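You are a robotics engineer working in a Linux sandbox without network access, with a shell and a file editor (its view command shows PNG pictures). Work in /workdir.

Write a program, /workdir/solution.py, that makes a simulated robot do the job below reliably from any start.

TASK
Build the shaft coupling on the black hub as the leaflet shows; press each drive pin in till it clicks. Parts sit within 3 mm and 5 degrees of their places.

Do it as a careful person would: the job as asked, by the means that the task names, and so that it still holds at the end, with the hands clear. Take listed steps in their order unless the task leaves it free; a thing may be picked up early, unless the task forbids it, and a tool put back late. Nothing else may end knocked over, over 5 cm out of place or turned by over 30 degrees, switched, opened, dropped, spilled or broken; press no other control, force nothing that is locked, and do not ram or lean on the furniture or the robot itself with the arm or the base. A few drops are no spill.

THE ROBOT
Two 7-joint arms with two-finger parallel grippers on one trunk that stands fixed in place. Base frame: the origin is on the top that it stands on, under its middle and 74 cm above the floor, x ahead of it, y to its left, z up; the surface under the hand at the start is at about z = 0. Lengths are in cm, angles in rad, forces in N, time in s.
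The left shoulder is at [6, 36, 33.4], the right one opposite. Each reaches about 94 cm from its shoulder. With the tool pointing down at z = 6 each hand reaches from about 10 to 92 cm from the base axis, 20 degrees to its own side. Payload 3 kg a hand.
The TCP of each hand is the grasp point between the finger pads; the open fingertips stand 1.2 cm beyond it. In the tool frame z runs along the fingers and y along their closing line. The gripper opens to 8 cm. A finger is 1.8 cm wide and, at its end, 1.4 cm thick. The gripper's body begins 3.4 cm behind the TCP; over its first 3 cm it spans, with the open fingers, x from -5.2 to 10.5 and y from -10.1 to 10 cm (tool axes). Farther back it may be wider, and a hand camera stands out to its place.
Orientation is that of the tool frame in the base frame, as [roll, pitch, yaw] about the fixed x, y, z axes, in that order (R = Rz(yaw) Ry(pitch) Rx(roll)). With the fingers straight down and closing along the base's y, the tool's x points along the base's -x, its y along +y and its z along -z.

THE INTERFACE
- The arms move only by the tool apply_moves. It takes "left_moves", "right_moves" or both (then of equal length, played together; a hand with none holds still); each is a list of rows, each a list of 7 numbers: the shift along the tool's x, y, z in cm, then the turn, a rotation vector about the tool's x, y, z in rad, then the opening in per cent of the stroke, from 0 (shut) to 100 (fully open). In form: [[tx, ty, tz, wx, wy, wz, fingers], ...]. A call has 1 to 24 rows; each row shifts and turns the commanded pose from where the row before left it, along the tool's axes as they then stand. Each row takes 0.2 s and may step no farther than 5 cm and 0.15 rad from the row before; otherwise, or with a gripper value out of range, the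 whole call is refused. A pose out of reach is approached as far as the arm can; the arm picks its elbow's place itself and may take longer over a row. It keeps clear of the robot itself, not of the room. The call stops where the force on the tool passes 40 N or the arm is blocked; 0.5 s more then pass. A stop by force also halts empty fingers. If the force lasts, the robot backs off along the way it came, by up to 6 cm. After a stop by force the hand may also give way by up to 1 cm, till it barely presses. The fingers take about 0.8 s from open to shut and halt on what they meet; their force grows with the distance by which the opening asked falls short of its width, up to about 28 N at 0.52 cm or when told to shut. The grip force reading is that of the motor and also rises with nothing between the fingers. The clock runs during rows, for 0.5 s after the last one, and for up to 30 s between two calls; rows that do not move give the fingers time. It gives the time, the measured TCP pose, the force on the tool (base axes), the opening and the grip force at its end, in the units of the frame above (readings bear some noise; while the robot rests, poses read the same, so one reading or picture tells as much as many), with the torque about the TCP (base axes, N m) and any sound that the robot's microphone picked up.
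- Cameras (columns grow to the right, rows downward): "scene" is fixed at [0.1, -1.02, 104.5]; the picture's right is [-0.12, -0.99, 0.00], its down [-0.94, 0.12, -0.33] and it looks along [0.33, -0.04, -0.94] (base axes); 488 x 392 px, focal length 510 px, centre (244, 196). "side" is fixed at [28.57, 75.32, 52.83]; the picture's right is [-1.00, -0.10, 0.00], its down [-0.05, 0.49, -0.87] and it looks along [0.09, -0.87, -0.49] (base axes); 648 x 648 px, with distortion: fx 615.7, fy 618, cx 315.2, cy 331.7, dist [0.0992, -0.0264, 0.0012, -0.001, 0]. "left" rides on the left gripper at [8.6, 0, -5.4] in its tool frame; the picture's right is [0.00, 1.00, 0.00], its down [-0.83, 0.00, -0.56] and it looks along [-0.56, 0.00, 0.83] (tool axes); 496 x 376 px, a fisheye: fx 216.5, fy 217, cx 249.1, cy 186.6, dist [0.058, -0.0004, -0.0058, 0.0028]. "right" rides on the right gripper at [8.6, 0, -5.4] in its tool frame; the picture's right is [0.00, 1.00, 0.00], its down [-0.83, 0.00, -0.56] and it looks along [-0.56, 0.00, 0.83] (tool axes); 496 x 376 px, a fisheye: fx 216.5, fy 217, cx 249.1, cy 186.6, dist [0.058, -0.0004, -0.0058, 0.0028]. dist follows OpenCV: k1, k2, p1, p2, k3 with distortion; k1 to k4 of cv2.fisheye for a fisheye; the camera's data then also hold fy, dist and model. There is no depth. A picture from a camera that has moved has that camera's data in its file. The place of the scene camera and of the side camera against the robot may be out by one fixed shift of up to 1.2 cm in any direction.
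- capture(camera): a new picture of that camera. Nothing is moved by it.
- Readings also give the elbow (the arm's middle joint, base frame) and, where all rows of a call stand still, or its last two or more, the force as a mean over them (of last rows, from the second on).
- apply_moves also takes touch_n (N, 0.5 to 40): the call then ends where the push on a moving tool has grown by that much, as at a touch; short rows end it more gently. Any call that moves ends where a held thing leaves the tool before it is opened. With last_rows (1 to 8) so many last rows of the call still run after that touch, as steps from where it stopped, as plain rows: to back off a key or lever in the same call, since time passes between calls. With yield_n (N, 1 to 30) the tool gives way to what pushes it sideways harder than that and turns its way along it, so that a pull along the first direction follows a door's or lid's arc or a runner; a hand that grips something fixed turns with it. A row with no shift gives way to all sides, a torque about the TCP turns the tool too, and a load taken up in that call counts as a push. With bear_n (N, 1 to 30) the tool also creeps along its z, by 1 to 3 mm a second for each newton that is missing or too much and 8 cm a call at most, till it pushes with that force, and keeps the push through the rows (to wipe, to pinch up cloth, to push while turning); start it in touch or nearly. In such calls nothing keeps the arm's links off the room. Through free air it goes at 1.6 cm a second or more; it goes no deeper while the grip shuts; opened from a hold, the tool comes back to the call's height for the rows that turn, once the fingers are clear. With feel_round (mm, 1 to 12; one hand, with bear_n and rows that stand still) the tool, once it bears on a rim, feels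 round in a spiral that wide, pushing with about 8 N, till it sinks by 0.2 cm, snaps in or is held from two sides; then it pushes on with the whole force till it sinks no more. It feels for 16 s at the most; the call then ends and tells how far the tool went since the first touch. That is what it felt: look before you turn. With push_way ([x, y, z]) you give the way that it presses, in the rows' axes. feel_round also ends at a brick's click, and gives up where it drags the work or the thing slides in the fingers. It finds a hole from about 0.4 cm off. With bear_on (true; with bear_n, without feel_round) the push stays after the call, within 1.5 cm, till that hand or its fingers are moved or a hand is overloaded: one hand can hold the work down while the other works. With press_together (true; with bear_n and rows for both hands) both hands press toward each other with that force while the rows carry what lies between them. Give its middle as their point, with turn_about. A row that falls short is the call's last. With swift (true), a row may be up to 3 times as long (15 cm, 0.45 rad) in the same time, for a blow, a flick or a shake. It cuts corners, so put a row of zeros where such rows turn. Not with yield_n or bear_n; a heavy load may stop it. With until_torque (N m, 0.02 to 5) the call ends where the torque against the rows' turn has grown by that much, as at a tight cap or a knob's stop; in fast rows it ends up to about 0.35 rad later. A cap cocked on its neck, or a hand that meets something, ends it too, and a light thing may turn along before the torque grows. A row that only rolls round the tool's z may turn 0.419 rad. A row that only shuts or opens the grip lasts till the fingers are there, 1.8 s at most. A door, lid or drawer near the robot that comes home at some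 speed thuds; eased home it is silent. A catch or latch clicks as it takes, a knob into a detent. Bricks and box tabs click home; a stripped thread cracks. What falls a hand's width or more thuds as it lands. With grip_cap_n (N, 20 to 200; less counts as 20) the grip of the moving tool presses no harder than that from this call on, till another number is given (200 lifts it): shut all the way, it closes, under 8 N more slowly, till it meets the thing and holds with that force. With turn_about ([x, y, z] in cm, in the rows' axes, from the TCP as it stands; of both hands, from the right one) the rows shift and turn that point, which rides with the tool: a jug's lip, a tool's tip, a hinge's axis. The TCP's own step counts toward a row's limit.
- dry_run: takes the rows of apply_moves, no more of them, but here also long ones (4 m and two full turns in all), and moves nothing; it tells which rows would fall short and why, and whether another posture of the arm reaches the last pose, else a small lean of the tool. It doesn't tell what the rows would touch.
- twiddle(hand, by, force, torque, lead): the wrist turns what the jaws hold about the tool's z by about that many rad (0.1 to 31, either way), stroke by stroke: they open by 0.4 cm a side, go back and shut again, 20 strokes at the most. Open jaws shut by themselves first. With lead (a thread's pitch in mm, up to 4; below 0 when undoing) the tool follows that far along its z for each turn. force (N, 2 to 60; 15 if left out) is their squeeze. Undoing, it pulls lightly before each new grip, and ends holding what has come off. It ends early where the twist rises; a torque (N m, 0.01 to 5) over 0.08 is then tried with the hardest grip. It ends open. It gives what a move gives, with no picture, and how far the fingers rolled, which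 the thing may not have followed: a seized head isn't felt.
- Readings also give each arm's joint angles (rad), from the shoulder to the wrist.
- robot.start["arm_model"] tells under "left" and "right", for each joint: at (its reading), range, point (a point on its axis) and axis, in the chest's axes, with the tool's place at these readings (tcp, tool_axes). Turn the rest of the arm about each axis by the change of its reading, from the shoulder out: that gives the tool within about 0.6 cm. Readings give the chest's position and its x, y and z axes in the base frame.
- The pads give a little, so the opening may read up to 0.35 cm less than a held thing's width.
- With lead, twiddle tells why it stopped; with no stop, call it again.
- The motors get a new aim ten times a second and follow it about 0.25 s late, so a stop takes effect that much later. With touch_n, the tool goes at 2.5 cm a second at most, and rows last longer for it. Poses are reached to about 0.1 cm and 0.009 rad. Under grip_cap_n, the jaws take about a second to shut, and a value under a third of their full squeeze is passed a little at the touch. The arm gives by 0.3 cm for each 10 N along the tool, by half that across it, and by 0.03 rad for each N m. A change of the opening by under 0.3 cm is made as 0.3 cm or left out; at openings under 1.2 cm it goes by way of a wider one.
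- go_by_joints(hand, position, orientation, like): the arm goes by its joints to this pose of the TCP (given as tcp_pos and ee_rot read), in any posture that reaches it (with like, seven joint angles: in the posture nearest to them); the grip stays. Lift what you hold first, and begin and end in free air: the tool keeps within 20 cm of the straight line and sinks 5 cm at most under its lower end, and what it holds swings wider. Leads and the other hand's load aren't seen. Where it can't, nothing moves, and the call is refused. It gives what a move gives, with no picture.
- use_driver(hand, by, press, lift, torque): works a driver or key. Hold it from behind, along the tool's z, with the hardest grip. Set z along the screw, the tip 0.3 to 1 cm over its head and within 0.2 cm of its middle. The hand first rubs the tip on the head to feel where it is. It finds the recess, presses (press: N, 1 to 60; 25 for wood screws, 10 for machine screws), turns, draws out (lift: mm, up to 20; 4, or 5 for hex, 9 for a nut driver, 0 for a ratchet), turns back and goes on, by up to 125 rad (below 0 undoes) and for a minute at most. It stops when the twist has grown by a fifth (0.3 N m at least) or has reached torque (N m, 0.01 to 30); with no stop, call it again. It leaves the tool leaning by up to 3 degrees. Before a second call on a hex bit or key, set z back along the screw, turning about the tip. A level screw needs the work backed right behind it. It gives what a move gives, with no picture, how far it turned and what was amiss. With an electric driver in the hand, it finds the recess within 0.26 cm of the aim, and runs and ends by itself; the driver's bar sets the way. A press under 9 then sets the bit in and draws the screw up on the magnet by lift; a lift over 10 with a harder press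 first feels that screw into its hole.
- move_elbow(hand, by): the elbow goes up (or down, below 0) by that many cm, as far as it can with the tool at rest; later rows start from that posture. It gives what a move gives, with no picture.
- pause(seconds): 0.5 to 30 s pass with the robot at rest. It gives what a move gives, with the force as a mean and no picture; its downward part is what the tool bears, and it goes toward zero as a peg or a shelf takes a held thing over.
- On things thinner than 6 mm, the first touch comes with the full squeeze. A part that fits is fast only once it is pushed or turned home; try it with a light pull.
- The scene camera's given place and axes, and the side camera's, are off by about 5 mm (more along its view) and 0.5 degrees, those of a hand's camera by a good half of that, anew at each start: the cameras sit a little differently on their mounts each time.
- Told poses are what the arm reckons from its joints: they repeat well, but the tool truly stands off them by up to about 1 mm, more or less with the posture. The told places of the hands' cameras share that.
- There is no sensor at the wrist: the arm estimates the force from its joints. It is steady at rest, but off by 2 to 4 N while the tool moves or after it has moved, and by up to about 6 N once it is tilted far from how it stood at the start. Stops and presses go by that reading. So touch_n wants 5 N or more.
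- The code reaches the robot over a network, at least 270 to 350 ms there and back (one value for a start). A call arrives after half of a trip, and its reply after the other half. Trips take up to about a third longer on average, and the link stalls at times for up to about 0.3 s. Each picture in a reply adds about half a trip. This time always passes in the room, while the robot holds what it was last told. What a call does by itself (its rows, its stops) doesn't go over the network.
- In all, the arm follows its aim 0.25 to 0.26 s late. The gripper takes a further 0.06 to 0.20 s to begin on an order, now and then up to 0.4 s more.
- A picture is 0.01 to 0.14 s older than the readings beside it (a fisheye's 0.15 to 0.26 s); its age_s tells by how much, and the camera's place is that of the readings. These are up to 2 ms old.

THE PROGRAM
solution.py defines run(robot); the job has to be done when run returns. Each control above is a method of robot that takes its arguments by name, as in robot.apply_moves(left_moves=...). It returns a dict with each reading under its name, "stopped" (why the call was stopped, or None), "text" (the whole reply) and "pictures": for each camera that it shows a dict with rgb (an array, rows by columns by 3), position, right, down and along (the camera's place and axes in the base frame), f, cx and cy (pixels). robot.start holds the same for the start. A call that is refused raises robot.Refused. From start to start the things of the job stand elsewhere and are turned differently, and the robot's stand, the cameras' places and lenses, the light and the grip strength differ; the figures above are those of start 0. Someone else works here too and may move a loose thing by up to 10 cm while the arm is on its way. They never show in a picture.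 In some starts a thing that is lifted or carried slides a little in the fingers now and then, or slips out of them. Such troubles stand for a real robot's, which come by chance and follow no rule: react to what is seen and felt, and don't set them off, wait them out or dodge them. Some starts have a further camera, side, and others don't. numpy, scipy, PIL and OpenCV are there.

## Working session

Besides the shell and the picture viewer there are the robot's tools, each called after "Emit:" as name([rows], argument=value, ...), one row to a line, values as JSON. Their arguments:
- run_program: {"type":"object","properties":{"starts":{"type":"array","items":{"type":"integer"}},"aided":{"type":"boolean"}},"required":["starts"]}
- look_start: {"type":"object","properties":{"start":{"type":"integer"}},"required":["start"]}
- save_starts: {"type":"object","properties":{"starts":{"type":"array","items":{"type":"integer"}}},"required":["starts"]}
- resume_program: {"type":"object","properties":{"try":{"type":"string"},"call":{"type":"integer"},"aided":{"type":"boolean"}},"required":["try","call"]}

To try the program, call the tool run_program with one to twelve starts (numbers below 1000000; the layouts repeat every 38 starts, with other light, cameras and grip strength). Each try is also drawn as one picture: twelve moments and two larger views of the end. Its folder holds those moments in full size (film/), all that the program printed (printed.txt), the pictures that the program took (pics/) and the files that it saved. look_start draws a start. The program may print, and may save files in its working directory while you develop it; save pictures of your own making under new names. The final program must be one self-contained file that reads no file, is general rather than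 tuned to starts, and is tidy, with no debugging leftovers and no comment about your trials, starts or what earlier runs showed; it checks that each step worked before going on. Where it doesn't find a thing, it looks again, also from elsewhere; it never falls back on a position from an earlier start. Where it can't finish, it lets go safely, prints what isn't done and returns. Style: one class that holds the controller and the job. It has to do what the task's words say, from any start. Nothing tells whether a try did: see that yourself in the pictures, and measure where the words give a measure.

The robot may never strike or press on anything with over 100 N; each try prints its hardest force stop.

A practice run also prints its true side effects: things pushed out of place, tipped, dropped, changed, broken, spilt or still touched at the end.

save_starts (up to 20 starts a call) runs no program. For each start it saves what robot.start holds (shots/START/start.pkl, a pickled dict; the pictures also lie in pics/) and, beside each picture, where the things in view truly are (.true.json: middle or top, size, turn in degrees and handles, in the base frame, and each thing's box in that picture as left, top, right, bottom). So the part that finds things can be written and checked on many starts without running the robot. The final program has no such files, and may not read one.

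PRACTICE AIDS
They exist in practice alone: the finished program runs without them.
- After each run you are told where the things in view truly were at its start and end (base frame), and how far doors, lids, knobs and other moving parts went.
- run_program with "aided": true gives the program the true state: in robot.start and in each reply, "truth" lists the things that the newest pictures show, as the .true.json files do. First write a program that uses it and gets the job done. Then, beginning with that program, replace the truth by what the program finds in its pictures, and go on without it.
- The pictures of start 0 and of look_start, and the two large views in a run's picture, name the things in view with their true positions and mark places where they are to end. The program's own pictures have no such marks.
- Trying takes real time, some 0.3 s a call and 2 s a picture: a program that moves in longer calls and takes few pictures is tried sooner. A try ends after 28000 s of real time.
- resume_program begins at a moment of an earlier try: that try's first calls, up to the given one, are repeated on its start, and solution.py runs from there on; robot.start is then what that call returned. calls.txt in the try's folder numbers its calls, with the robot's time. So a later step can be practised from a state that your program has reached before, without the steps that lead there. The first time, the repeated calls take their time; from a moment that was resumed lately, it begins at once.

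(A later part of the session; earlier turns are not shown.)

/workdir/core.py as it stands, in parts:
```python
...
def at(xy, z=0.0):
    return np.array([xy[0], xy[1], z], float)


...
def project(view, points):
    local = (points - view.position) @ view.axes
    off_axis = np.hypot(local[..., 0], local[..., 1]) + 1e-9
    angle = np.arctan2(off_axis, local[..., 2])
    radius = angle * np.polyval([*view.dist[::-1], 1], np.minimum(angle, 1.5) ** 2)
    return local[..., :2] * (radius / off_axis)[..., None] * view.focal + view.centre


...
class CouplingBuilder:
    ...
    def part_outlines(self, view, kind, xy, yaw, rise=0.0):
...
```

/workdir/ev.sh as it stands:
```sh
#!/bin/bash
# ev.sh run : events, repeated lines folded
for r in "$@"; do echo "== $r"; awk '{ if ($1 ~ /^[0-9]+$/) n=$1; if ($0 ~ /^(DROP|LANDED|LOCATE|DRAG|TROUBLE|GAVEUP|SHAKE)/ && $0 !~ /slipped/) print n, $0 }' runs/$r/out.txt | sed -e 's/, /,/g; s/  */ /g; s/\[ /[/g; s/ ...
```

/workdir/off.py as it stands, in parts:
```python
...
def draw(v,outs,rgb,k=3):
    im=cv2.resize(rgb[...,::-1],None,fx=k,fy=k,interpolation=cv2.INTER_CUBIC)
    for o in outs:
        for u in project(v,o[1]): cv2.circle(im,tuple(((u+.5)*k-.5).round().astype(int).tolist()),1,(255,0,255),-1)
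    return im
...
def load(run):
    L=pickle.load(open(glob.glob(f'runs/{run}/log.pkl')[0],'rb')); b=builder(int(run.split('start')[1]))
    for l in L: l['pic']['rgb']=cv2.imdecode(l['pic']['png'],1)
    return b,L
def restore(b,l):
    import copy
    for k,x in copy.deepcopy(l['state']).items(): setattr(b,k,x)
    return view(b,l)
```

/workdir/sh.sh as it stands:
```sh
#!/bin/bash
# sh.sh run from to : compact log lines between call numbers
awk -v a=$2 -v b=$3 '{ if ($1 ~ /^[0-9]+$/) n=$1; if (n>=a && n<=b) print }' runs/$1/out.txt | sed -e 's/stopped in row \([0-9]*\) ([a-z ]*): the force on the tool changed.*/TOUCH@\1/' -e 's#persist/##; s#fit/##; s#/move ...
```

```bash
cd /workdir && W=150 ./ev.sh 022_start34 | head -50
```

```text
== 022_start34
93 DROP pin hub [31.3 13.3 0.] hub [25.1 10.4]
99 LANDED pin False []
163 DROP pin table [34. -6. 0.] hub [25. 10.4]
169 LANDED pin False []
   x1
308 TROUBLE the left hand has not got hold of the pin
319 LANDED pin False []
326 TROUBLE the fingers do not get down beside the pin
376 LOCATE pin [7.5 25.2 2.5] 4.0 4.0 4812 [2.7 29.58 6.92] []
376 TROUBLE no hand can get at the pin
379 LANDED pin True []
410 LOCATE pin [7.9 25.2 2.5] 4.0 4.0 3118 [3.08 29.7 7.53] []
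410 TROUBLE no hand can get at the pin
412 LANDED pin True []
412 TROUBLE the left arm does not get to [38. 58. 44.]
412 GAVEUP fit fails 12 times over
461 DROP collar hub [23.7 4.7 0.] hub [25.1 10.4]
468 LANDED collar True [([24.6,7.2,4.7],27)]
477 LOCATE collar [24.9 7.8 2.5] 2.42 4.0 1172 [24.72 7.11 4.5] [([-0.12,0.09,4.7],27)]
539 DROP collar hub [23.7 6.5 0.] hub [25.2 10.2]
546 LANDED collar True [([25.3,5.7,4.2],0)]
555 LOCATE collar [25.7 5.5 2.5] 2.21 4.0 1340 [25.29 5.73 4.1] [([0.01,-0.03,4.2],0)]
563 TROUBLE the left hand has not got hold of the stray collar
566 LANDED collar True [([25.1,6.2,4.2],0)]
575 LOCATE collar [25.2 6.5 2.5] 2.12 4.0 1240 [25.17 6.23 4.1] [([-0.07,-0.03,4.2],0)]
650 LANDED collar True [([53.8,7.5,0.4],0)]
659 LOCATE collar [23.5 5.9 2.5] 2.08 4.0 1103 [25.11 6.02 4.1] [([-0.01,-0.02,4.2],0)]
684 DROP collar hub [30.5 8.8 0.] hub [25.2 9.4]
691 LANDED collar True [([28.2,8.3,4.7],26)]
700 LOCATE collar [27.7 8.1 2.5] 2.3 4.0 952 [28.13 8.16 4.23] [([0.07,0.14,4.7],26),([1.57,2.14,4.2],0)]
708 TROUBLE the left hand has not got hold of the stray collar
711 LANDED collar True [([28.4,8.8,4.7],26)]
720 LOCATE collar [28.5 8.7 2.5] 1.89 4.0 560 [28.19 8.45 4.3] [([0.21,0.35,4.7],26),([1.71,2.15,4.2],0)]
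720 DRAG collar [28.19 8.45] 4.7 [0.97 -0.26 0.] 0.0 1.0 right
730 LANDED collar True [([28.5,8.8,4.6],25)]
739 LOCATE collar [27.8 8.7 2.5] 1.9 4.0 523 [28.26 8.34 4.23] [([0.24,0.46,4.6],25),([1.64,2.26,4.2],0)]
739 DRAG collar [28.26 8.34] 4.63 [0.97 -0.26 0.] 0.0 1.0 right
749 LANDED collar True [([28.5,8.8,4.6],25)]
758 LOCATE collar [27.9 8.8 2.5] 1.91 4.0 544 [28.3 8.33 4.2] [([0.2,0.47,4.6],25),([1.6,2.27,4.2],0)]
758 DRAG collar [28.3 8.33] 4.6 [0.97 -0.26 0.] 0.0 0.5 right
768 LANDED collar True [([28.7,8.6,4.2],0)]
777 LOCATE collar [28.1 8.5 2.5] 1.84 4.0 533 [28.5 8.17 3.95] [([0.2,0.43,4.2],0),([1.4,2.43,4.2],0)]
777 DRAG collar [28.5 8.17] 4.35 [0.97 -0.26 0.] 0.0 0.5 right
787 LANDED collar False [([34.3,5.7,0.4],180)]
820 DROP collar rack [37.8 32.1 0.] hub [25.4 9.5]
827 LANDED collar False [([44.3,34.4,0.4],0)]
857 DROP collar part [47.8 20.4 0.] hub [25.4 9.6]
864 LANDED collar False [([46.5,18.4,0.4],0)]
939 DROP buffer table [40. 0. 0.] hub [25.3 9.6]
```

```bash
cd /workdir && ./sh.sh 022_start34 298 330 170 | grep -v "look.*PIC"
```

```text
298 677.8 persist/fetch/set_aside/pick/look_at/go l [53.32,-22.4,9.51] F [-2.2,-0.1,1.2] w 2.88 0.0 [ 0.9  0.9  0.   1.3 -0.   1.  -0. ] 
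300 680.2 persist/fetch/set_aside/pick/go l [50.54,-18.73,6.9] F [-0.1,-0.9,0.6] w 2.88 0.1 [ 0.9  0.8  0.   1.5 -0.   0.8 -0. ] 
     m pin 1 [ 50.21 -18.22] 0.623 rise 0.0 fit 0.66 
     m pin 2 [ 49.82 -17.83] 0.626 rise 0.72 fit 0.59 
302 684.1 persist/fetch/set_aside/pick/grip/lower l [50.35,-18.59,1.89] F [-1.1,-0.6,0.7] w 5.99 0.2 
303 685.4 persist/fetch/set_aside/pick/grip/lower l [50.38,-18.58,1.47] F [0.1,0.0,2.0] w 5.99 0.1 
304 687.5 persist/fetch/set_aside/pick/grip/close_on/f l [50.34,-18.56,1.43] F [0.6,-0.2,1.0] w 0.0 19.0 
305 persist/fetch/set_aside/pick/grip/close_on/holds PAUSE 0.0 19.8 2.02 0.0
306 persist/fetch/set_aside/pick/grip/close_on/holds PAUSE 0.0 18.9 2.02 0.0
307 persist/fetch/set_aside/pick/grip/close_on/holds PAUSE 0.0 18.9 2.02 0.1
308 694.3 persist/fetch/set_aside/pick/grip/close_on/release/f l [50.32,-18.54,1.42] F [-0.5,0.6,0.4] w 5.52 0.0 
TROUBLE the left hand has not got hold of the pin
309 696.1 persist/clear_hands/withdraw l [50.33,-18.57,10.56] F [0.0,0.0,0.8] w 5.52 0.1 
310 700.9 persist/fetch/set_aside/pick/look_at/park/go l [50.29,-18.55,16.51] F [-1.3,-1.5,-0.5] w 5.52 0.1 [ 0.8  0.7  0.1  1.6 -0.   0.9 -0. ] 
311 704.4 persist/fetch/set_aside/pick/look_at/park/go l [37.99,58.0,44.03] F [0.5,-1.7,-1.4] w 5.52 0.1 [-0.6 -0.5 -0.   2.3 -0.   1.4 -0.1] 
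312 707.2 persist/fetch/set_aside/pick/look_at/go r [57.21,-9.26,9.46] F [-0.6,1.5,-0.8] w 2.02 0.0 [ 0.4  0.5  0.   2.1 -0.   0.6  0.2] 
314 709.4 persist/fetch/set_aside/pick/go r [52.79,-10.6,6.88] F [0.9,1.5,0.6] w 2.02 0.1 [ 0.5  0.4  0.   2.3 -0.   0.4  0.2] 
     m pin 1 [ 52.46 -11.07] 1.636 rise 0.0 fit 0.58 
316 711.5 persist/clear_hands/withdraw r [52.8,-10.66,10.5] F [0.5,0.0,-0.1] w 2.02 0.1 
317 712.8 persist/find_lost/look_at/go r [52.77,-10.67,16.49] F [1.6,1.7,-1.9] w 2.02 0.1 [ 0.5  0.2  0.   2.3 -0.   0.7  0.2] 
318 715.0 persist/find_lost/look_at/go r [55.88,-8.62,18.86] F [0.0,2.2,0.0] w 2.02 0.0 [ 0.5  0.6 -0.   1.6  0.   1.5 -0. ] 
LANDED pin missing False []
320 720.2 persist/fetch/set_aside/pick/look_at/park/go r [37.98,-58.06,43.95] F [-0.2,2.2,0.5] w 2.02 0.1 [-0.6 -0.5 -0.   2.3 -0.   1.4 -0.1] 
321 723.8 persist/fetch/set_aside/pick/look_at/go l [52.95,-22.31,23.49] F [-0.5,-0.8,0.9] w 5.52 0.0 [ 0.8  0.7  0.1  1.2 -0.1  1.2 -0. ] 
322 725.1 persist/fetch/set_aside/pick/look_at/go l [52.99,-22.26,9.53] F [1.2,-0.3,0.9] w 5.52 0.1 [ 0.8  0.9  0.1  1.3 -0.1  0.9 -0. ] 
324 727.5 persist/fetch/set_aside/pick/go l [50.17,-18.28,6.91] F [-2.5,-0.2,1.2] w 5.52 0.1 [ 0.8  0.8  0.1  1.6 -0.1  0.8 -0. ] 
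     m pin 1 [ 49.92 -17.74] 0.565 rise -0.0 fit 0.55 
     m pin 2 [ 49.58 -17.37] 0.598 rise 0.6 fit 0.53 
326 731.4 persist/fetch/set_aside/pick/grip/lower l [50.0,-17.92,2.97] F [-1.0,-1.2,2.8] w 6.02 0.0 TOUCH@11
TROUBLE the fingers do not get down beside the pin
327 733.1 persist/clear_hands/withdraw l [49.93,-17.88,10.44] F [-1.0,-1.5,-0.8] w 6.02 0.1 
328 738.1 persist/fetch/set_aside/pick/look_at/go l [48.2,-13.53,21.36] F [-1.4,-1.3,0.9] w 6.02 0.1 [ 0.8  0.4  0.1  1.8 -0.   0.9  0.4] 
330 740.4 persist/fetch/set_aside/pick/go l [45.81,-12.27,9.13] F [1.4,-1.3,-0.3] w 6.02 0.0 [ 0.9  0.6  0.   1.9 -0.   0.7  0.4] 
```

```bash
cd /workdir && cat > t.py <<'E'
from off import *
b,L=load('022_start34')
ims=[]
for l in L:
    if l['n'] in (299,301,313,315):
        v=restore(b,l); print(l['n'],l['who'],b.leaflet,[ (p.kind,p.xy.round(1),round(p.fit,2)) for p in b.parts if p.kind=='pin'])
        outs=[o for p in b.parts if p.kind=='pin' for o in b.part_outlines(v,p.kind,p.xy,p.yaw)]
        ims.append(draw(v,outs,l['pic']['rgb'],1.3))
cv2.imwrite('v/a.png',np.vstack([np.hstack(ims[:2]),np.hstack(ims[2:4])]))
E
python3 t.py
```

```text
299 persist/persist/fit/fetch/set_aside/pick/look_at/look [np.float64(76.75), np.float64(12.125), 0.0, 20, np.float64(21.375), 0.0, -9.0, 27.0, 0.5] [('pin', array([ 40.7, -10.6]), np.float64(0.53)), ('pin', array([ 51.6, -10.4]), np.float64(0.57)), ('pin', array([ 50., -18.]), np.float64(0.68)), ('pin', array([44.8, -6.6]), np.float64(0.66))]
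301 persist/persist/fit/fetch/set_aside/pick/look [np.float64(76.75), np.float64(12.125), 0.0, 20, np.float64(21.375), 0.0, -9.0, 27.0, 0.5] [('pin', array([ 40.7, -10.6]), np.float64(0.53)), ('pin', array([ 52. , -10.9]), np.float64(0.54)), ('pin', array([ 50., -18.]), np.float64(0.68)), ('pin', array([44.8, -6.6]), np.float64(0.66))]
313 persist/persist/fit/fetch/set_aside/pick/look_at/look [np.float64(76.75), np.float64(12.125), 0.0, 20, np.float64(21.375), 0.0, -9.0, 27.0, 0.5] [('pin', array([ 40.7, -10.6]), np.float64(0.53)), ('pin', array([ 52. , -10.9]), np.float64(0.54)), ('pin', array([ 49.8, -17.8]), np.float64(0.59)), ('pin', array([44.8, -6.6]), np.float64(0.66))]
315 persist/persist/fit/fetch/set_aside/pick/look [np.float64(76.75), np.float64(12.125), 0.0, 20, np.float64(21.375), 0.0, -9.0, 27.0, 0.5] [('pin', array([ 40.7, -10.6]), np.float64(0.53)), ('pin', array([ 52. , -10.9]), np.float64(0.54)), ('pin', array([ 49.8, -17.8]), np.float64(0.59)), ('pin', array([44.8, -6.6]), np.float64(0.66))]
```

View /workdir/v/a.png

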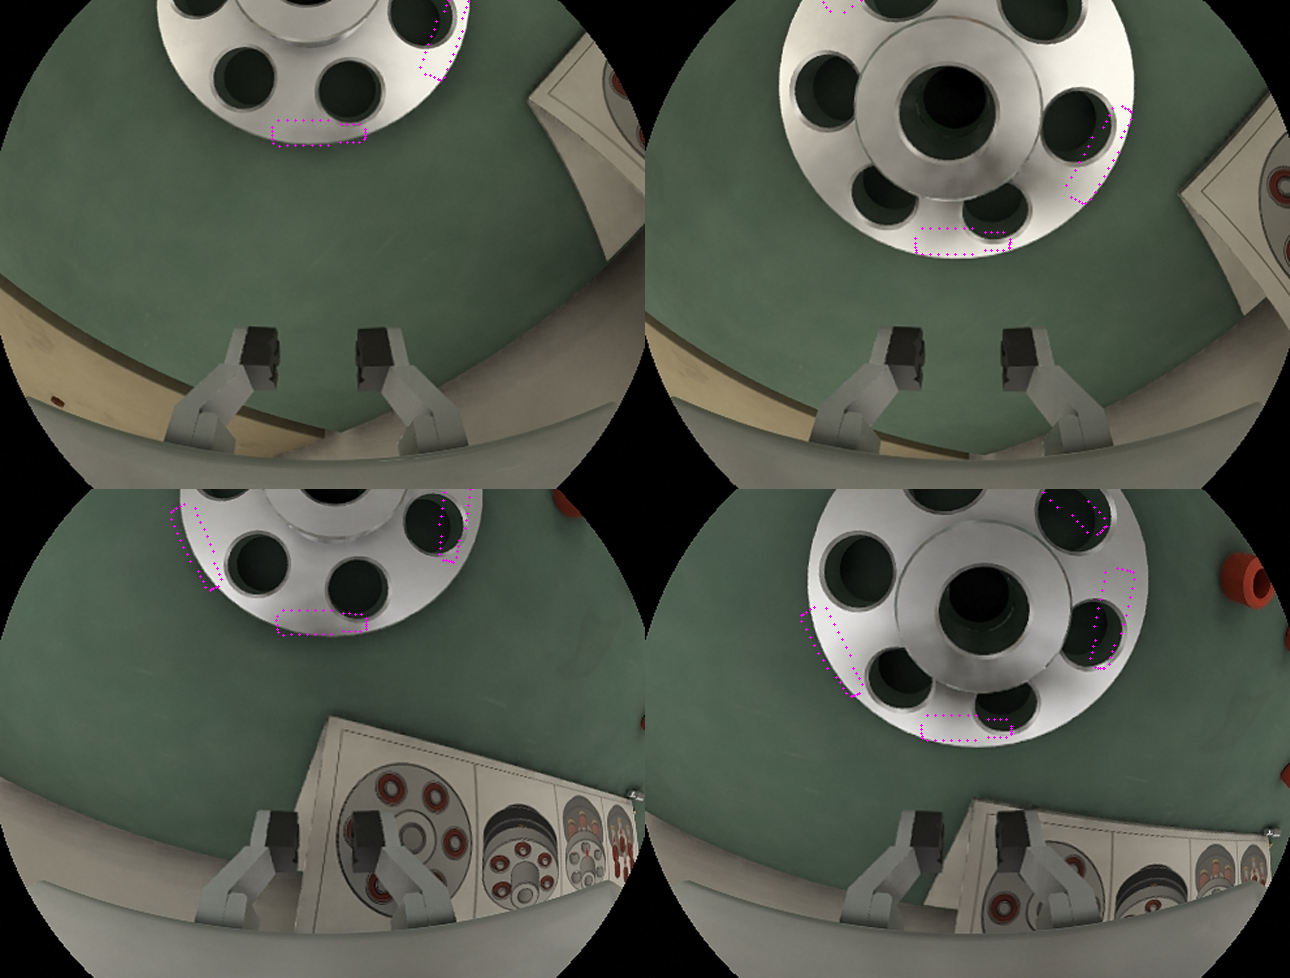

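```bash
cd /workdir && python3 - <<'E'
import re,glob,collections,numpy as np
D=collections.defaultdict(list)
for f in glob.glob('runs/02[01]_*/out.txt')+glob.glob('runs/018_*/out.txt'):
    for l in open(f):
        m=re.match(r'\s+m (\w+) 2 \[.*\] \S+ rise (\S+) fit (\S+)',l)
        if m: D[m[1]].append((float(m[2]),float(m[3])))
for k,v in D.items():
    v=np.array(v); print(k,len(v),'rise',np.percentile(v[:,0],[0,1,5,50,95,99,100]).round(2),'fit',np.percentile(v[:,1],[0,1,5,50]).round(2))
E
for r in 022_start37 022_start0 022_start7; do W=140 ./ev.sh $r | tail -32; done
```

```text
spacer 36 rise [-0.1  -0.1  -0.08 -0.02  0.08  0.11  0.12] fit [0.72 0.73 0.74 0.82]
pin 284 rise [-0.26 -0.18 -0.06  0.1   0.21  0.26  0.73] fit [0.48 0.52 0.59 0.74]
collar 232 rise [-0.2  -0.19 -0.14 -0.03  0.09  0.17  0.19] fit [0.56 0.62 0.64 0.73]
buffer 197 rise [-0.31 -0.26 -0.18 -0.05  0.05  0.08  0.13] fit [0.61 0.65 0.78 0.87]
cover 27 rise [-0.2  -0.18 -0.13 -0.04  0.03  0.05  0.05] fit [0.6  0.6  0.61 0.67]
351 DROP collar hub [21.5 -0.8 0.] hub [25.4 1.9]
357 LANDED collar True [([22.2,0.4,4.2],0)]
368 LOCATE collar [22.5 0.7 2.5] 2.08 4.0 1051 [22.46 0.35 4.19] [([-0.26,0.05,4.2],0)]
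476 TROUBLE the left hand has not got hold of the collar
548 LOCATE collar [20.2 -1.8 2.5] 1.38 4.0 345 [21.43 -1.25 4.21] [([1.47,-1.75,4.2],0),([-0.13,0.25,4.2],0),([-1.43,2.35,4.2],0)]
548 DRAG collar [21.43 -1.25] 4.61 [-0.71 -0.71 0.] 0.0 0.0 left
558 LANDED collar False [([19.9,-5.5,0.4],180)]
   x5
603 GAVEUP fit fails 12 times over
635 DROP buffer hub [21.2 -0.9 0.] hub [24.8 1.4]
641 LANDED buffer True [([9.9,-1.2,1.3],90)]
652 LOCATE buffer [10.5 -1.4 2.5] 3.63 4.0 2839 [10.05 -1.3 0.87] [([-0.15,0.1,1.3],90)]
652 TROUBLE no hand can get at the buffer
655 LANDED buffer True [([9.9,-1.2,1.3],90)]
666 LOCATE buffer [10. -1.2 2.5] 3.63 4.0 2904 [9.95 -1.3 0.93] [([-0.05,0.1,1.3],90)]
666 DRAG buffer [9.95 -1.3] 1.93 [-0. -1. 0.] 0.8 1.0 left
677 LANDED buffer True [([15.3,-14.5,1.0],0),([9.9,-1.8,1.3],90)]
688 LOCATE buffer [10. -2. 2.5] 3.64 4.0 2896 [9.96 -1.92 1.04] [([-0.06,0.12,1.3],90)]
688 DRAG buffer [9.96 -1.92] 2.04 [-0. -1. 0.] 0.8 0.5 left
699 LANDED buffer True [([15.3,-14.5,1.0],0),([9.9,-3.1,1.3],90)]
710 LOCATE buffer [10. -3.5 2.5] 3.29 4.0 2416 [10.07 -3.14 1.09] [([-0.17,0.04,1.3],90)]
758 DROP buffer hub [18.6 2.9 0.] hub [24.8 1.4]
764 LANDED buffer True [([26.5,5.8,5.6],180)]
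775 LOCATE buffer [1.3 13.6 2.5] 3.63 4.0 2176 [0.21 14.14 -0.56] [([0.09,0.06,1.3],90)]
796 LANDED buffer True [([41.1,1.7,1.3],90)]
806 LOCATE buffer [41.2 1.6 2.5] 3.59 4.0 2762 [41.27 1.63 0.9] [([-0.17,0.07,1.3],90)]
953 LOCATE buffer [27.1 -1.9 2.5] 2.92 4.0 2386 [27.64 -2.32 4.18] [([-0.04,0.02,4.8],0)]
1016 LOCATE buffer [27.1 -2. 2.5] 2.93 4.0 2382 [27.83 -2.46 4.25] [([-0.03,0.06,4.8],0)]
1037 LANDED buffer False [([41.1,1.5,1.0],0)]
1086 LOCATE buffer [27.4 -2. 2.5] 2.96 4.0 2393 [27.85 -2.51 4.22] [([-0.05,0.11,4.8],0)]
1112 DROP buffer cover [42.2 -29.4 0.] hub [25. 1.1]
1116 GAVEUP fit fails 12 times over
472 TROUBLE the right arm does not get to [-14. -15. 8.]
476 LANDED pin True []
503 LOCATE pin [6.1 -0.8 2.5] 3.13 4.0 2124 [1.09 -4.3 2.06] []
503 TROUBLE no hand can get at the pin
506 LANDED pin True []
519 LOCATE pin [-5.2 -9.3 2.5] 4.0 4.0 4674 [-10.1 -14.19 1.6] []
519 TROUBLE the right arm does not get to [-11. -13. 8.]
523 LANDED pin True []
535 TROUBLE no hand can look at [-6. -10. 1.]
535 GAVEUP fit fails 12 times over
544 DROP collar part [44.4 -27.2 0.] hub [27.9 -8.5]
550 LANDED collar False [([47.9,-26.8,0.4],0),([44.7,-28.4,0.4],0)]
581 DROP collar hub [26.7 -8.1 0.] hub [28. -8.6]
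588 LANDED collar True [([23.9,-12.1,5.0],60)]
598 LOCATE collar [23.2 -12.8 2.5] 2.34 4.0 911 [23.96 -11.97 4.63] [([-0.06,-0.13,5.0],60)]
731 LOCATE collar [22.1 -15.2 2.5] 2.04 4.0 742 [23.23 -15.13 3.8] [([2.27,1.83,4.2],0),([0.37,0.33,4.2],0)]
731 DRAG collar [23.23 -15.13] 4.2 [-0.5 -0.87 0.] 0.0 0.0 left
741 LANDED collar True []
757 LOCATE collar [7. -9.1 2.5] 2.79 4.0 1130 [6.6 -8.56 0.91] [([0.0,-0.14,1.2],90)]
788 LANDED collar True [([46.5,-10.0,1.2],90)]
797 LOCATE collar [46.3 -9.9 2.5] 2.74 4.0 1111 [46.51 -9.84 1.11] [([-0.01,-0.16,1.2],90)]
849 DROP buffer hub [28.8 -10. 0.] hub [27.5 -9.4]
856 LANDED buffer True [([27.7,-13.0,5.3],56)]
865 LOCATE buffer [27.2 -13.7 2.5] 3.73 4.0 3493 [27.7 -12.97 4.63] [([-0.0,-0.03,5.3],56)]
928 LANDED buffer True [([49.8,-15.9,1.0],0),([43.6,-13.2,1.3],90)]
937 LOCATE buffer [43.4 -13.1 2.5] 3.6 4.0 2781 [43.57 -13.06 0.89] [([0.03,-0.14,1.3],90)]
1077 TROUBLE the buffer does not go home
1144 LOCATE buffer [23.1 -14.2 2.5] 3.79 4.0 5554 [24.58 -13.73 4.31] [([-0.28,1.63,4.8],0),([0.12,-0.87,5.1],90)]
1170 DROP buffer hub [28. -10. 0.] hub [27.5 -9.5]
1177 LANDED buffer True [([24.9,-12.1,4.8],0),([25.3,-9.4,6.2],171)]
1187 LOCATE buffer [24.5 -12.1 2.5] 3.24 4.0 3290 [25.08 -11.65 4.93] [([-0.18,-0.45,4.8],0),([0.22,2.25,6.2],171)]
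1203 GAVEUP fit fails 12 times over
== 022_start7
147 DROP pin table [46. -10. 0.] hub [31.7 -0.9]
153 LANDED pin False []
204 DROP pin hub [33.1 -6.1 0.] hub [31.6 -0.9]
210 LANDED pin False []
273 DROP pin hub [28.8 1.4 0.] hub [31.8 -0.9]
279 LANDED pin False []
395 DROP collar cover [51.2 -23. 0.] hub [31.7 -1.]
403 LANDED collar False [([52.9,-24.9,2.2],0)]
531 LOCATE collar [61.9 24.9 2.5] 0.71 3.0 5 [61.81 24.94 3.92] [([-0.21,0.06,2.2],0)]
584 LOCATE collar [12.2 -14.2 2.5] 0.73 3.0 242 [12.1 -15.47 2.55] [([0.4,0.77,2.2],0)]
634 LOCATE collar [51.8 34.8 2.5] 0.77 3.0 12 [51.97 34.57 4.] [([-0.07,-0.07,2.2],0)]
649 TROUBLE the left arm does not get to [18. -18. 10.]
734 LOCATE collar [17.5 -23.4 2.5] 1.92 4.0 540 [18.67 -22.66 -0.46] [([0.83,0.36,0.4],1)]
734 TROUBLE no hand can get at the collar
734 GAVEUP fit fails 12 times over
744 DROP buffer rack [36.7 20.5 0.] hub [31.5 -1.]
751 LANDED buffer True [([43.3,11.4,1.0],0),([40.5,20.7,1.3],90)]
761 LOCATE buffer [40.3 20.4 2.5] 3.61 4.0 2858 [40.64 20.65 0.9] [([-0.14,0.05,1.3],90)]
880 DROP buffer hub [36.7 -3.9 0.] hub [31.5 -1.2]
887 LANDED buffer True [([33.5,-7.0,4.8],180),([31.4,3.6,5.6],180)]
896 LOCATE buffer [32.7 -7.5 2.5] 2.6 4.0 2038 [33.66 -6.79 4.1] [([-0.16,-0.21,4.8],180)]
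904 LANDED buffer True [([33.5,-7.0,4.8],180),([31.4,3.6,5.6],180)]
913 LOCATE buffer [33.3 -6.9 2.5] 2.56 4.0 1920 [33.53 -6.88 4.24] [([-0.03,-0.12,4.8],180)]
1033 GAVEUP fit fails 12 times over
```

```bash
cd /workdir && ./sh.sh 022_start37 462 477 150 | grep -v "look.*PIC"; ./sh.sh 022_start37 558 580 150 | grep -v "look.*PIC"
```

```text
462 1060.0 persist/fetch/seat/seat/thread l [20.22,0.72,5.84] F [-1.6,-1.7,9.3] w 2.27 21.3 the left tool went since the first touch: [0.11,0.02,-0.01
463 1077.0 persist/fetch/seat/seat/thread l [20.19,0.82,5.85] F [-1.1,-1.7,7.2] w 2.27 20.9 the left tool went since the first touch: [-0.02,0.11,0.01
464 1079.0 persist/fetch/seat/seat/release/f l [20.19,0.84,5.86] F [-0.2,-1.4,1.9] w 2.98 0.1 
465 1080.3 persist/fetch/seat/seat/check_seat/press/withdraw l [20.21,0.94,10.29] F [2.3,-0.2,-0.5] w 2.98 0.1 
466 1081.5 persist/fetch/seat/seat/check_seat/press/f l [20.21,0.94,10.25] F [2.3,0.0,-0.6] w 1.89 0.2 
467 1084.3 persist/fetch/seat/seat/check_seat/press/lower l [20.21,0.88,6.6] F [-1.0,0.9,0.4] w 1.89 0.0 TOUCH@8
PRESS collar False 0.8
468 1085.5 persist/fetch/seat/seat/check_seat/press/withdraw l [20.27,1.0,10.52] F [0.9,-1.6,-0.9] w 1.89 0.1 
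SHOWS collar 3 False 0.8 [([1.24,-1.71,4.2],0),([-0.06,0.29,4.2],0)]
469 1086.7 persist/fetch/seat/seat/check_seat/f l [20.27,0.98,10.5] F [1.0,-1.7,-0.6] w 3.58 0.1 
470 1089.4 persist/fetch/seat/seat/check_seat/lower l [20.18,0.89,6.34] F [1.4,-0.9,2.0] w 3.58 0.1 
471 1090.8 persist/fetch/seat/seat/check_seat/lower l [20.18,0.92,5.87] F [0.6,-2.4,1.4] w 3.58 0.0 
472 1092.4 persist/fetch/seat/seat/check_seat/close_on/f l [20.18,0.92,5.87] F [0.6,-2.3,1.3] w 0.0 16.0 
473 persist/fetch/seat/seat/check_seat/close_on/holds PAUSE 0.0 16.1 1.95 0.0
474 persist/fetch/seat/seat/check_seat/close_on/holds PAUSE 0.0 16.6 1.95 0.1
475 persist/fetch/seat/seat/check_seat/close_on/holds PAUSE 0.0 16.4 1.95 0.1
476 1098.8 persist/fetch/seat/seat/check_seat/close_on/release/f l [20.18,0.92,5.87] F [0.5,-2.2,1.4] w 3.39 0.0 
TROUBLE the left hand has not got hold of the collar
477 1100.1 persist/clear_hands/withdraw l [20.13,0.95,10.44] F [0.8,-1.8,-1.5] w 3.39 0.2 
LANDED collar missing False [([19.9,-5.5,0.4],180)]
559 1281.1 persist/fetch/pick/look_at/park/go r [37.96,-58.04,44.0] F [-2.6,0.3,-0.4] w 1.9 0.1 [-0.6 -0.5 -0.   2.3 -0.   1.4 -0.1] 
560 1285.3 persist/fetch/pick/look_at/go l [17.41,-10.12,10.44] F [0.8,0.1,-0.5] w 0.0 16.3 [ 1.3  0.2  0.   2.5  0.   0.4 -0.8] 
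562 1287.2 persist/fetch/pick/go l [20.01,-5.58,6.86] F [-0.7,0.0,0.5] w 0.0 16.2 [ 1.3  0.3 -0.   2.6  0.   0.3 -0.9] 
     m collar 1 [19.98 -5.66] 0.0 rise 0.0 fit 0.22 ('err',[0.08,-0.16])
564 1289.2 persist/clear_hands/withdraw l [20.02,-5.66,10.57] F [-0.7,-1.6,-0.6] w 0.0 16.0 
565 1293.3 persist/find_lost/look_at/park/go l [37.97,57.96,44.03] F [1.9,-0.2,0.1] w 0.0 16.6 [-0.6 -0.5 -0.   2.3 -0.   1.4 -0.1] 
566 1297.5 persist/find_lost/look_at/go r [20.0,-1.13,18.89] F [-2.6,-0.7,0.7] w 1.9 0.0 [ 1.2  0.   0.1  2.4 -0.2  1.2 -0.2] 
LANDED collar missing False [([19.9,-5.5,0.4],180)]
568 1302.5 persist/fetch/pick/look_at/park/go r [38.06,-58.03,43.99] F [-3.1,1.1,1.2] w 1.9 0.0 [-0.6 -0.5 -0.   2.3 -0.   1.4 -0.1] 
569 1306.7 persist/fetch/pick/look_at/go l [17.48,-10.12,10.38] F [0.0,-1.6,1.2] w 0.0 16.5 [ 1.3  0.2 -0.   2.5 -0.   0.4 -0.8] 
571 1308.7 persist/fetch/pick/go l [20.06,-5.59,6.86] F [0.4,-2.3,1.6] w 0.0 16.2 [ 1.3  0.3 -0.   2.6 -0.   0.3 -0.8] 
     m collar 1 [19.99 -5.66] -0.0 rise 0.0 fit 0.23 ('err',[0.09,-0.16])
573 1310.6 persist/clear_hands/withdraw l [20.03,-5.57,10.5] F [1.1,-0.6,-1.2] w 0.0 17.1 
574 1314.7 persist/find_lost/look_at/park/go l [37.98,57.97,44.0] F [2.9,-1.7,0.7] w 0.0 16.3 [-0.6 -0.5 -0.   2.3 -0.   1.4 -0.1] 
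575 1318.8 persist/find_lost/look_at/go r [20.08,-1.09,18.91] F [-2.7,0.2,1.8] w 1.9 0.1 [ 1.2  0.   0.1  2.4 -0.2  1.2 -0.2] 
LANDED collar missing False [([19.9,-5.5,0.4],180)]
577 1323.8 persist/fetch/pick/look_at/park/go r [38.03,-58.02,43.99] F [-2.5,0.9,0.8] w 1.9 0.1 [-0.6 -0.5 -0.   2.3 -0.   1.4 -0.1] 
578 1327.9 persist/fetch/pick/look_at/go l [17.48,-10.16,10.4] F [0.6,-2.1,0.1] w 0.0 16.6 [ 1.3  0.2  0.   2.5  0.   0.4 -0.8] 
580 1329.9 persist/fetch/pick/go l [20.06,-5.63,6.88] F [0.1,-1.1,0.8] w 0.0 16.0 [ 1.2  0.3  0.   2.6  0.   0.3 -0.9] 
```

```bash
cd /workdir && for r in 022_start0 022_start35 022_start4 022_start31 022_start3 022_start36; do W=110 ./ev.sh $r | grep -E "==|pin|spacer" | head -14; done
```

```text
== 022_start0
71 DROP pin hub [29.2 -4.1 0.] hub [27.9 -8.5]
78 LANDED pin False [([21.6,0.0,0.7],90)]
123 DROP pin hub [24.2 -6.4 0.] hub [28. -8.5]
129 LANDED pin True [([21.6,0.0,0.7],90)]
141 LOCATE pin [-5.3 -4.2 2.5] 4.0 4.0 4674 [-10.16 -9.04 1.4] []
141 DRAG pin [-10.16 -9.04] 2.1 [-0.26 0.97 0.] 0.95 0.0 left
144 LANDED pin True []
190 TROUBLE the pin does not find its way in
290 DROP pin hub [26.7 -5.2 0.] hub [27.9 -8.5]
296 LANDED pin True []
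306 LOCATE pin [56. -4. 2.5] 3.97 4.0 13114 [59.05 -5.1 0.82] []
306 TROUBLE no hand can get at the pin
309 LANDED pin True []
== 022_start35
48 DROP spacer hub [26.6 0.3 0.] hub [22.8 0.2]
55 LANDED spacer True [([25.9,-2.3,4.3],0)]
65 LOCATE spacer [26.3 -4.1 2.5] 2.88 4.0 2562 [25.91 -3.33 3.96] [([-0.01,1.03,4.3],0)]
65 DRAG spacer [25.91 -3.33] 4.41 [0.71 -0.71 0.] 0.0 0.0 left
75 LANDED spacer True [([26.8,-3.2,4.3],0)]
84 LOCATE spacer [26.2 -4.4 2.5] 2.93 4.0 3874 [26.67 -4.04 3.89] [([0.13,0.84,4.3],0)]
139 DROP pin hub [18.4 -3.5 0.] hub [22.9 0.2]
146 LANDED pin True [([18.5,-0.6,6.1],0)]
149 LANDED pin False [([18.5,-0.6,6.1],0)]
183 DROP pin hub [28. 0.6 0.] hub [22.9 0.3]
190 LANDED pin True [([18.5,-0.6,6.1],0)]
200 LOCATE pin [6.2 25.5 2.5] 4.0 4.0 5414 [2.88 30.08 7.53] []
200 TROUBLE no hand can get at the pin
== 022_start4
48 DROP spacer hub [30.5 9.9 0.] hub [29.1 5.2]
55 LANDED spacer True []
67 LOCATE spacer [6.2 0.7 2.5] 2.97 4.0 3879 [3.04 -0.36 -0.82] []
67 TROUBLE no hand can get at the spacer
70 LANDED spacer True []
79 LOCATE spacer [2.5 25.7 2.5] 4.0 4.0 4792 [-2.27 29.64 7.32] []
79 TROUBLE no hand can get at the spacer
82 LANDED spacer True []
121 LOCATE spacer [6.5 -1.2 2.5] 3.26 4.0 2017 [1.52 -4.2 2.45] []
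121 TROUBLE no hand can get at the spacer
124 LANDED spacer True []
155 LOCATE spacer [6.5 -1.2 2.5] 3.23 4.0 2068 [1.49 -4.25 2.51] []
155 TROUBLE no hand can get at the spacer
== 022_start31
76 DROP pin part [23.8 11.9 0.] hub [28.5 -3.2]
83 LANDED pin False []
117 DROP pin hub [34.4 -1.8 0.] hub [28.5 -3.2]
124 LANDED pin True []
135 LOCATE pin [7.8 -25.8 2.5] 4.0 4.0 4674 [2.98 -30.65 4.6] []
154 LANDED pin True []
164 LOCATE pin [34.4 -5.8 2.5] 2.12 4.0 1485 [34.27 -3.68 4.25] []
219 DROP pin hub [30.7 -8.4 0.] hub [28.5 -3.1]
226 LANDED pin True []
237 LOCATE pin [13.2 -31. 2.5] 4.0 4.0 2444 [8.34 -35.8 -0.84] []
237 TROUBLE no hand can get at the pin
240 LANDED pin True []
348 DROP pin hub [25.7 -7.6 0.] hub [28.5 -3.2]
== 022_start3
224 DROP pin table [44. -4. 0.] hub [22.4 1.7]
231 LANDED pin False []
== 022_start36
120 DROP pin table [38. -6. 0.] hub [29.9 9.]
127 LANDED pin False []
```

```bash
cd /workdir && cat > t.py <<'E'
from off import *
ims=[]
for run,ns in (('022_start0',(129,296)),('022_start35',(146,190)),('022_start4',(55,)),('022_start31',(124,226,)),('022_start34',(99,))):
    b,L=load(run)
    for n in ns:
        l=[l for l in L if l['n']<=n and 'find_lost' in l['who']][-1]
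        v=restore(b,l); u=project(v,at(b.hub.xy,3)).astype(int); print(run,l['n'],u,[len(s) for s in b.stacks],[p.xy.round(1) for p in b.parts if p.kind=='pin'])
        im=cv2.copyMakeBorder(l['pic']['rgb'][...,::-1],120,120,120,120,0)[u[1]+20:u[1]+220,u[0]+20:u[0]+220]
        ims.append(cv2.resize(im,None,fx=1.7,fy=1.7,interpolation=cv2.INTER_CUBIC))
cv2.imwrite('v/a.png',np.vstack([np.hstack(ims[:4]),np.hstack(ims[4:8])]))
E
python3 t.py
```

```text
022_start0 129 [230 227] [1, 0, 0, 0, 0, 0, 1] [array([26.8, 26. ]), array([63.9, 21. ]), array([46.8, 22.7]), array([21.5,  0.1])]
022_start0 296 [254 157] [1, 1, 1, 1, 0, 0, 1] []
022_start35 146 [292 227] [0, 0, 0, 0, 0, 0, 1] [array([37.6, 10.9]), array([42.8, 21.1]), array([36.8, 28.8]), array([43.2, 11.9]), array([24.4, 32.3])]
022_start35 190 [300 140] [1, 0, 0, 0, 0, 0, 1] [array([42.8, 21.1]), array([36.8, 28.8]), array([24.4, 32.3]), array([ 32.6, -17.2])]
022_start4 55 [203 184] [0, 0, 0, 0, 0, 0, 0] [array([44.4, 16.6]), array([45.8, 30.7]), array([43.6, 38.8]), array([19.9, 30.8]), array([38.2, 34.4]), array([44.5,  9.1])]
022_start31 124 [190 180] [1, 0, 0, 0, 0, 0, 1] [array([11.6, 18.7]), array([12.6,  8. ]), array([36.2, 31.2]), array([12.5,  9.5])]
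022_start31 226 [271 191] [1, 1, 0, 0, 0, 0, 1] [array([11.5, 18.6]), array([12.3,  9.5])]
022_start34 99 [176 220] [1, 0, 0, 0, 0, 0, 1] [array([41.4, 28.7]), array([24.1, 41.4]), array([48.1, 38.4]), array([24.2, 31.9])]
```

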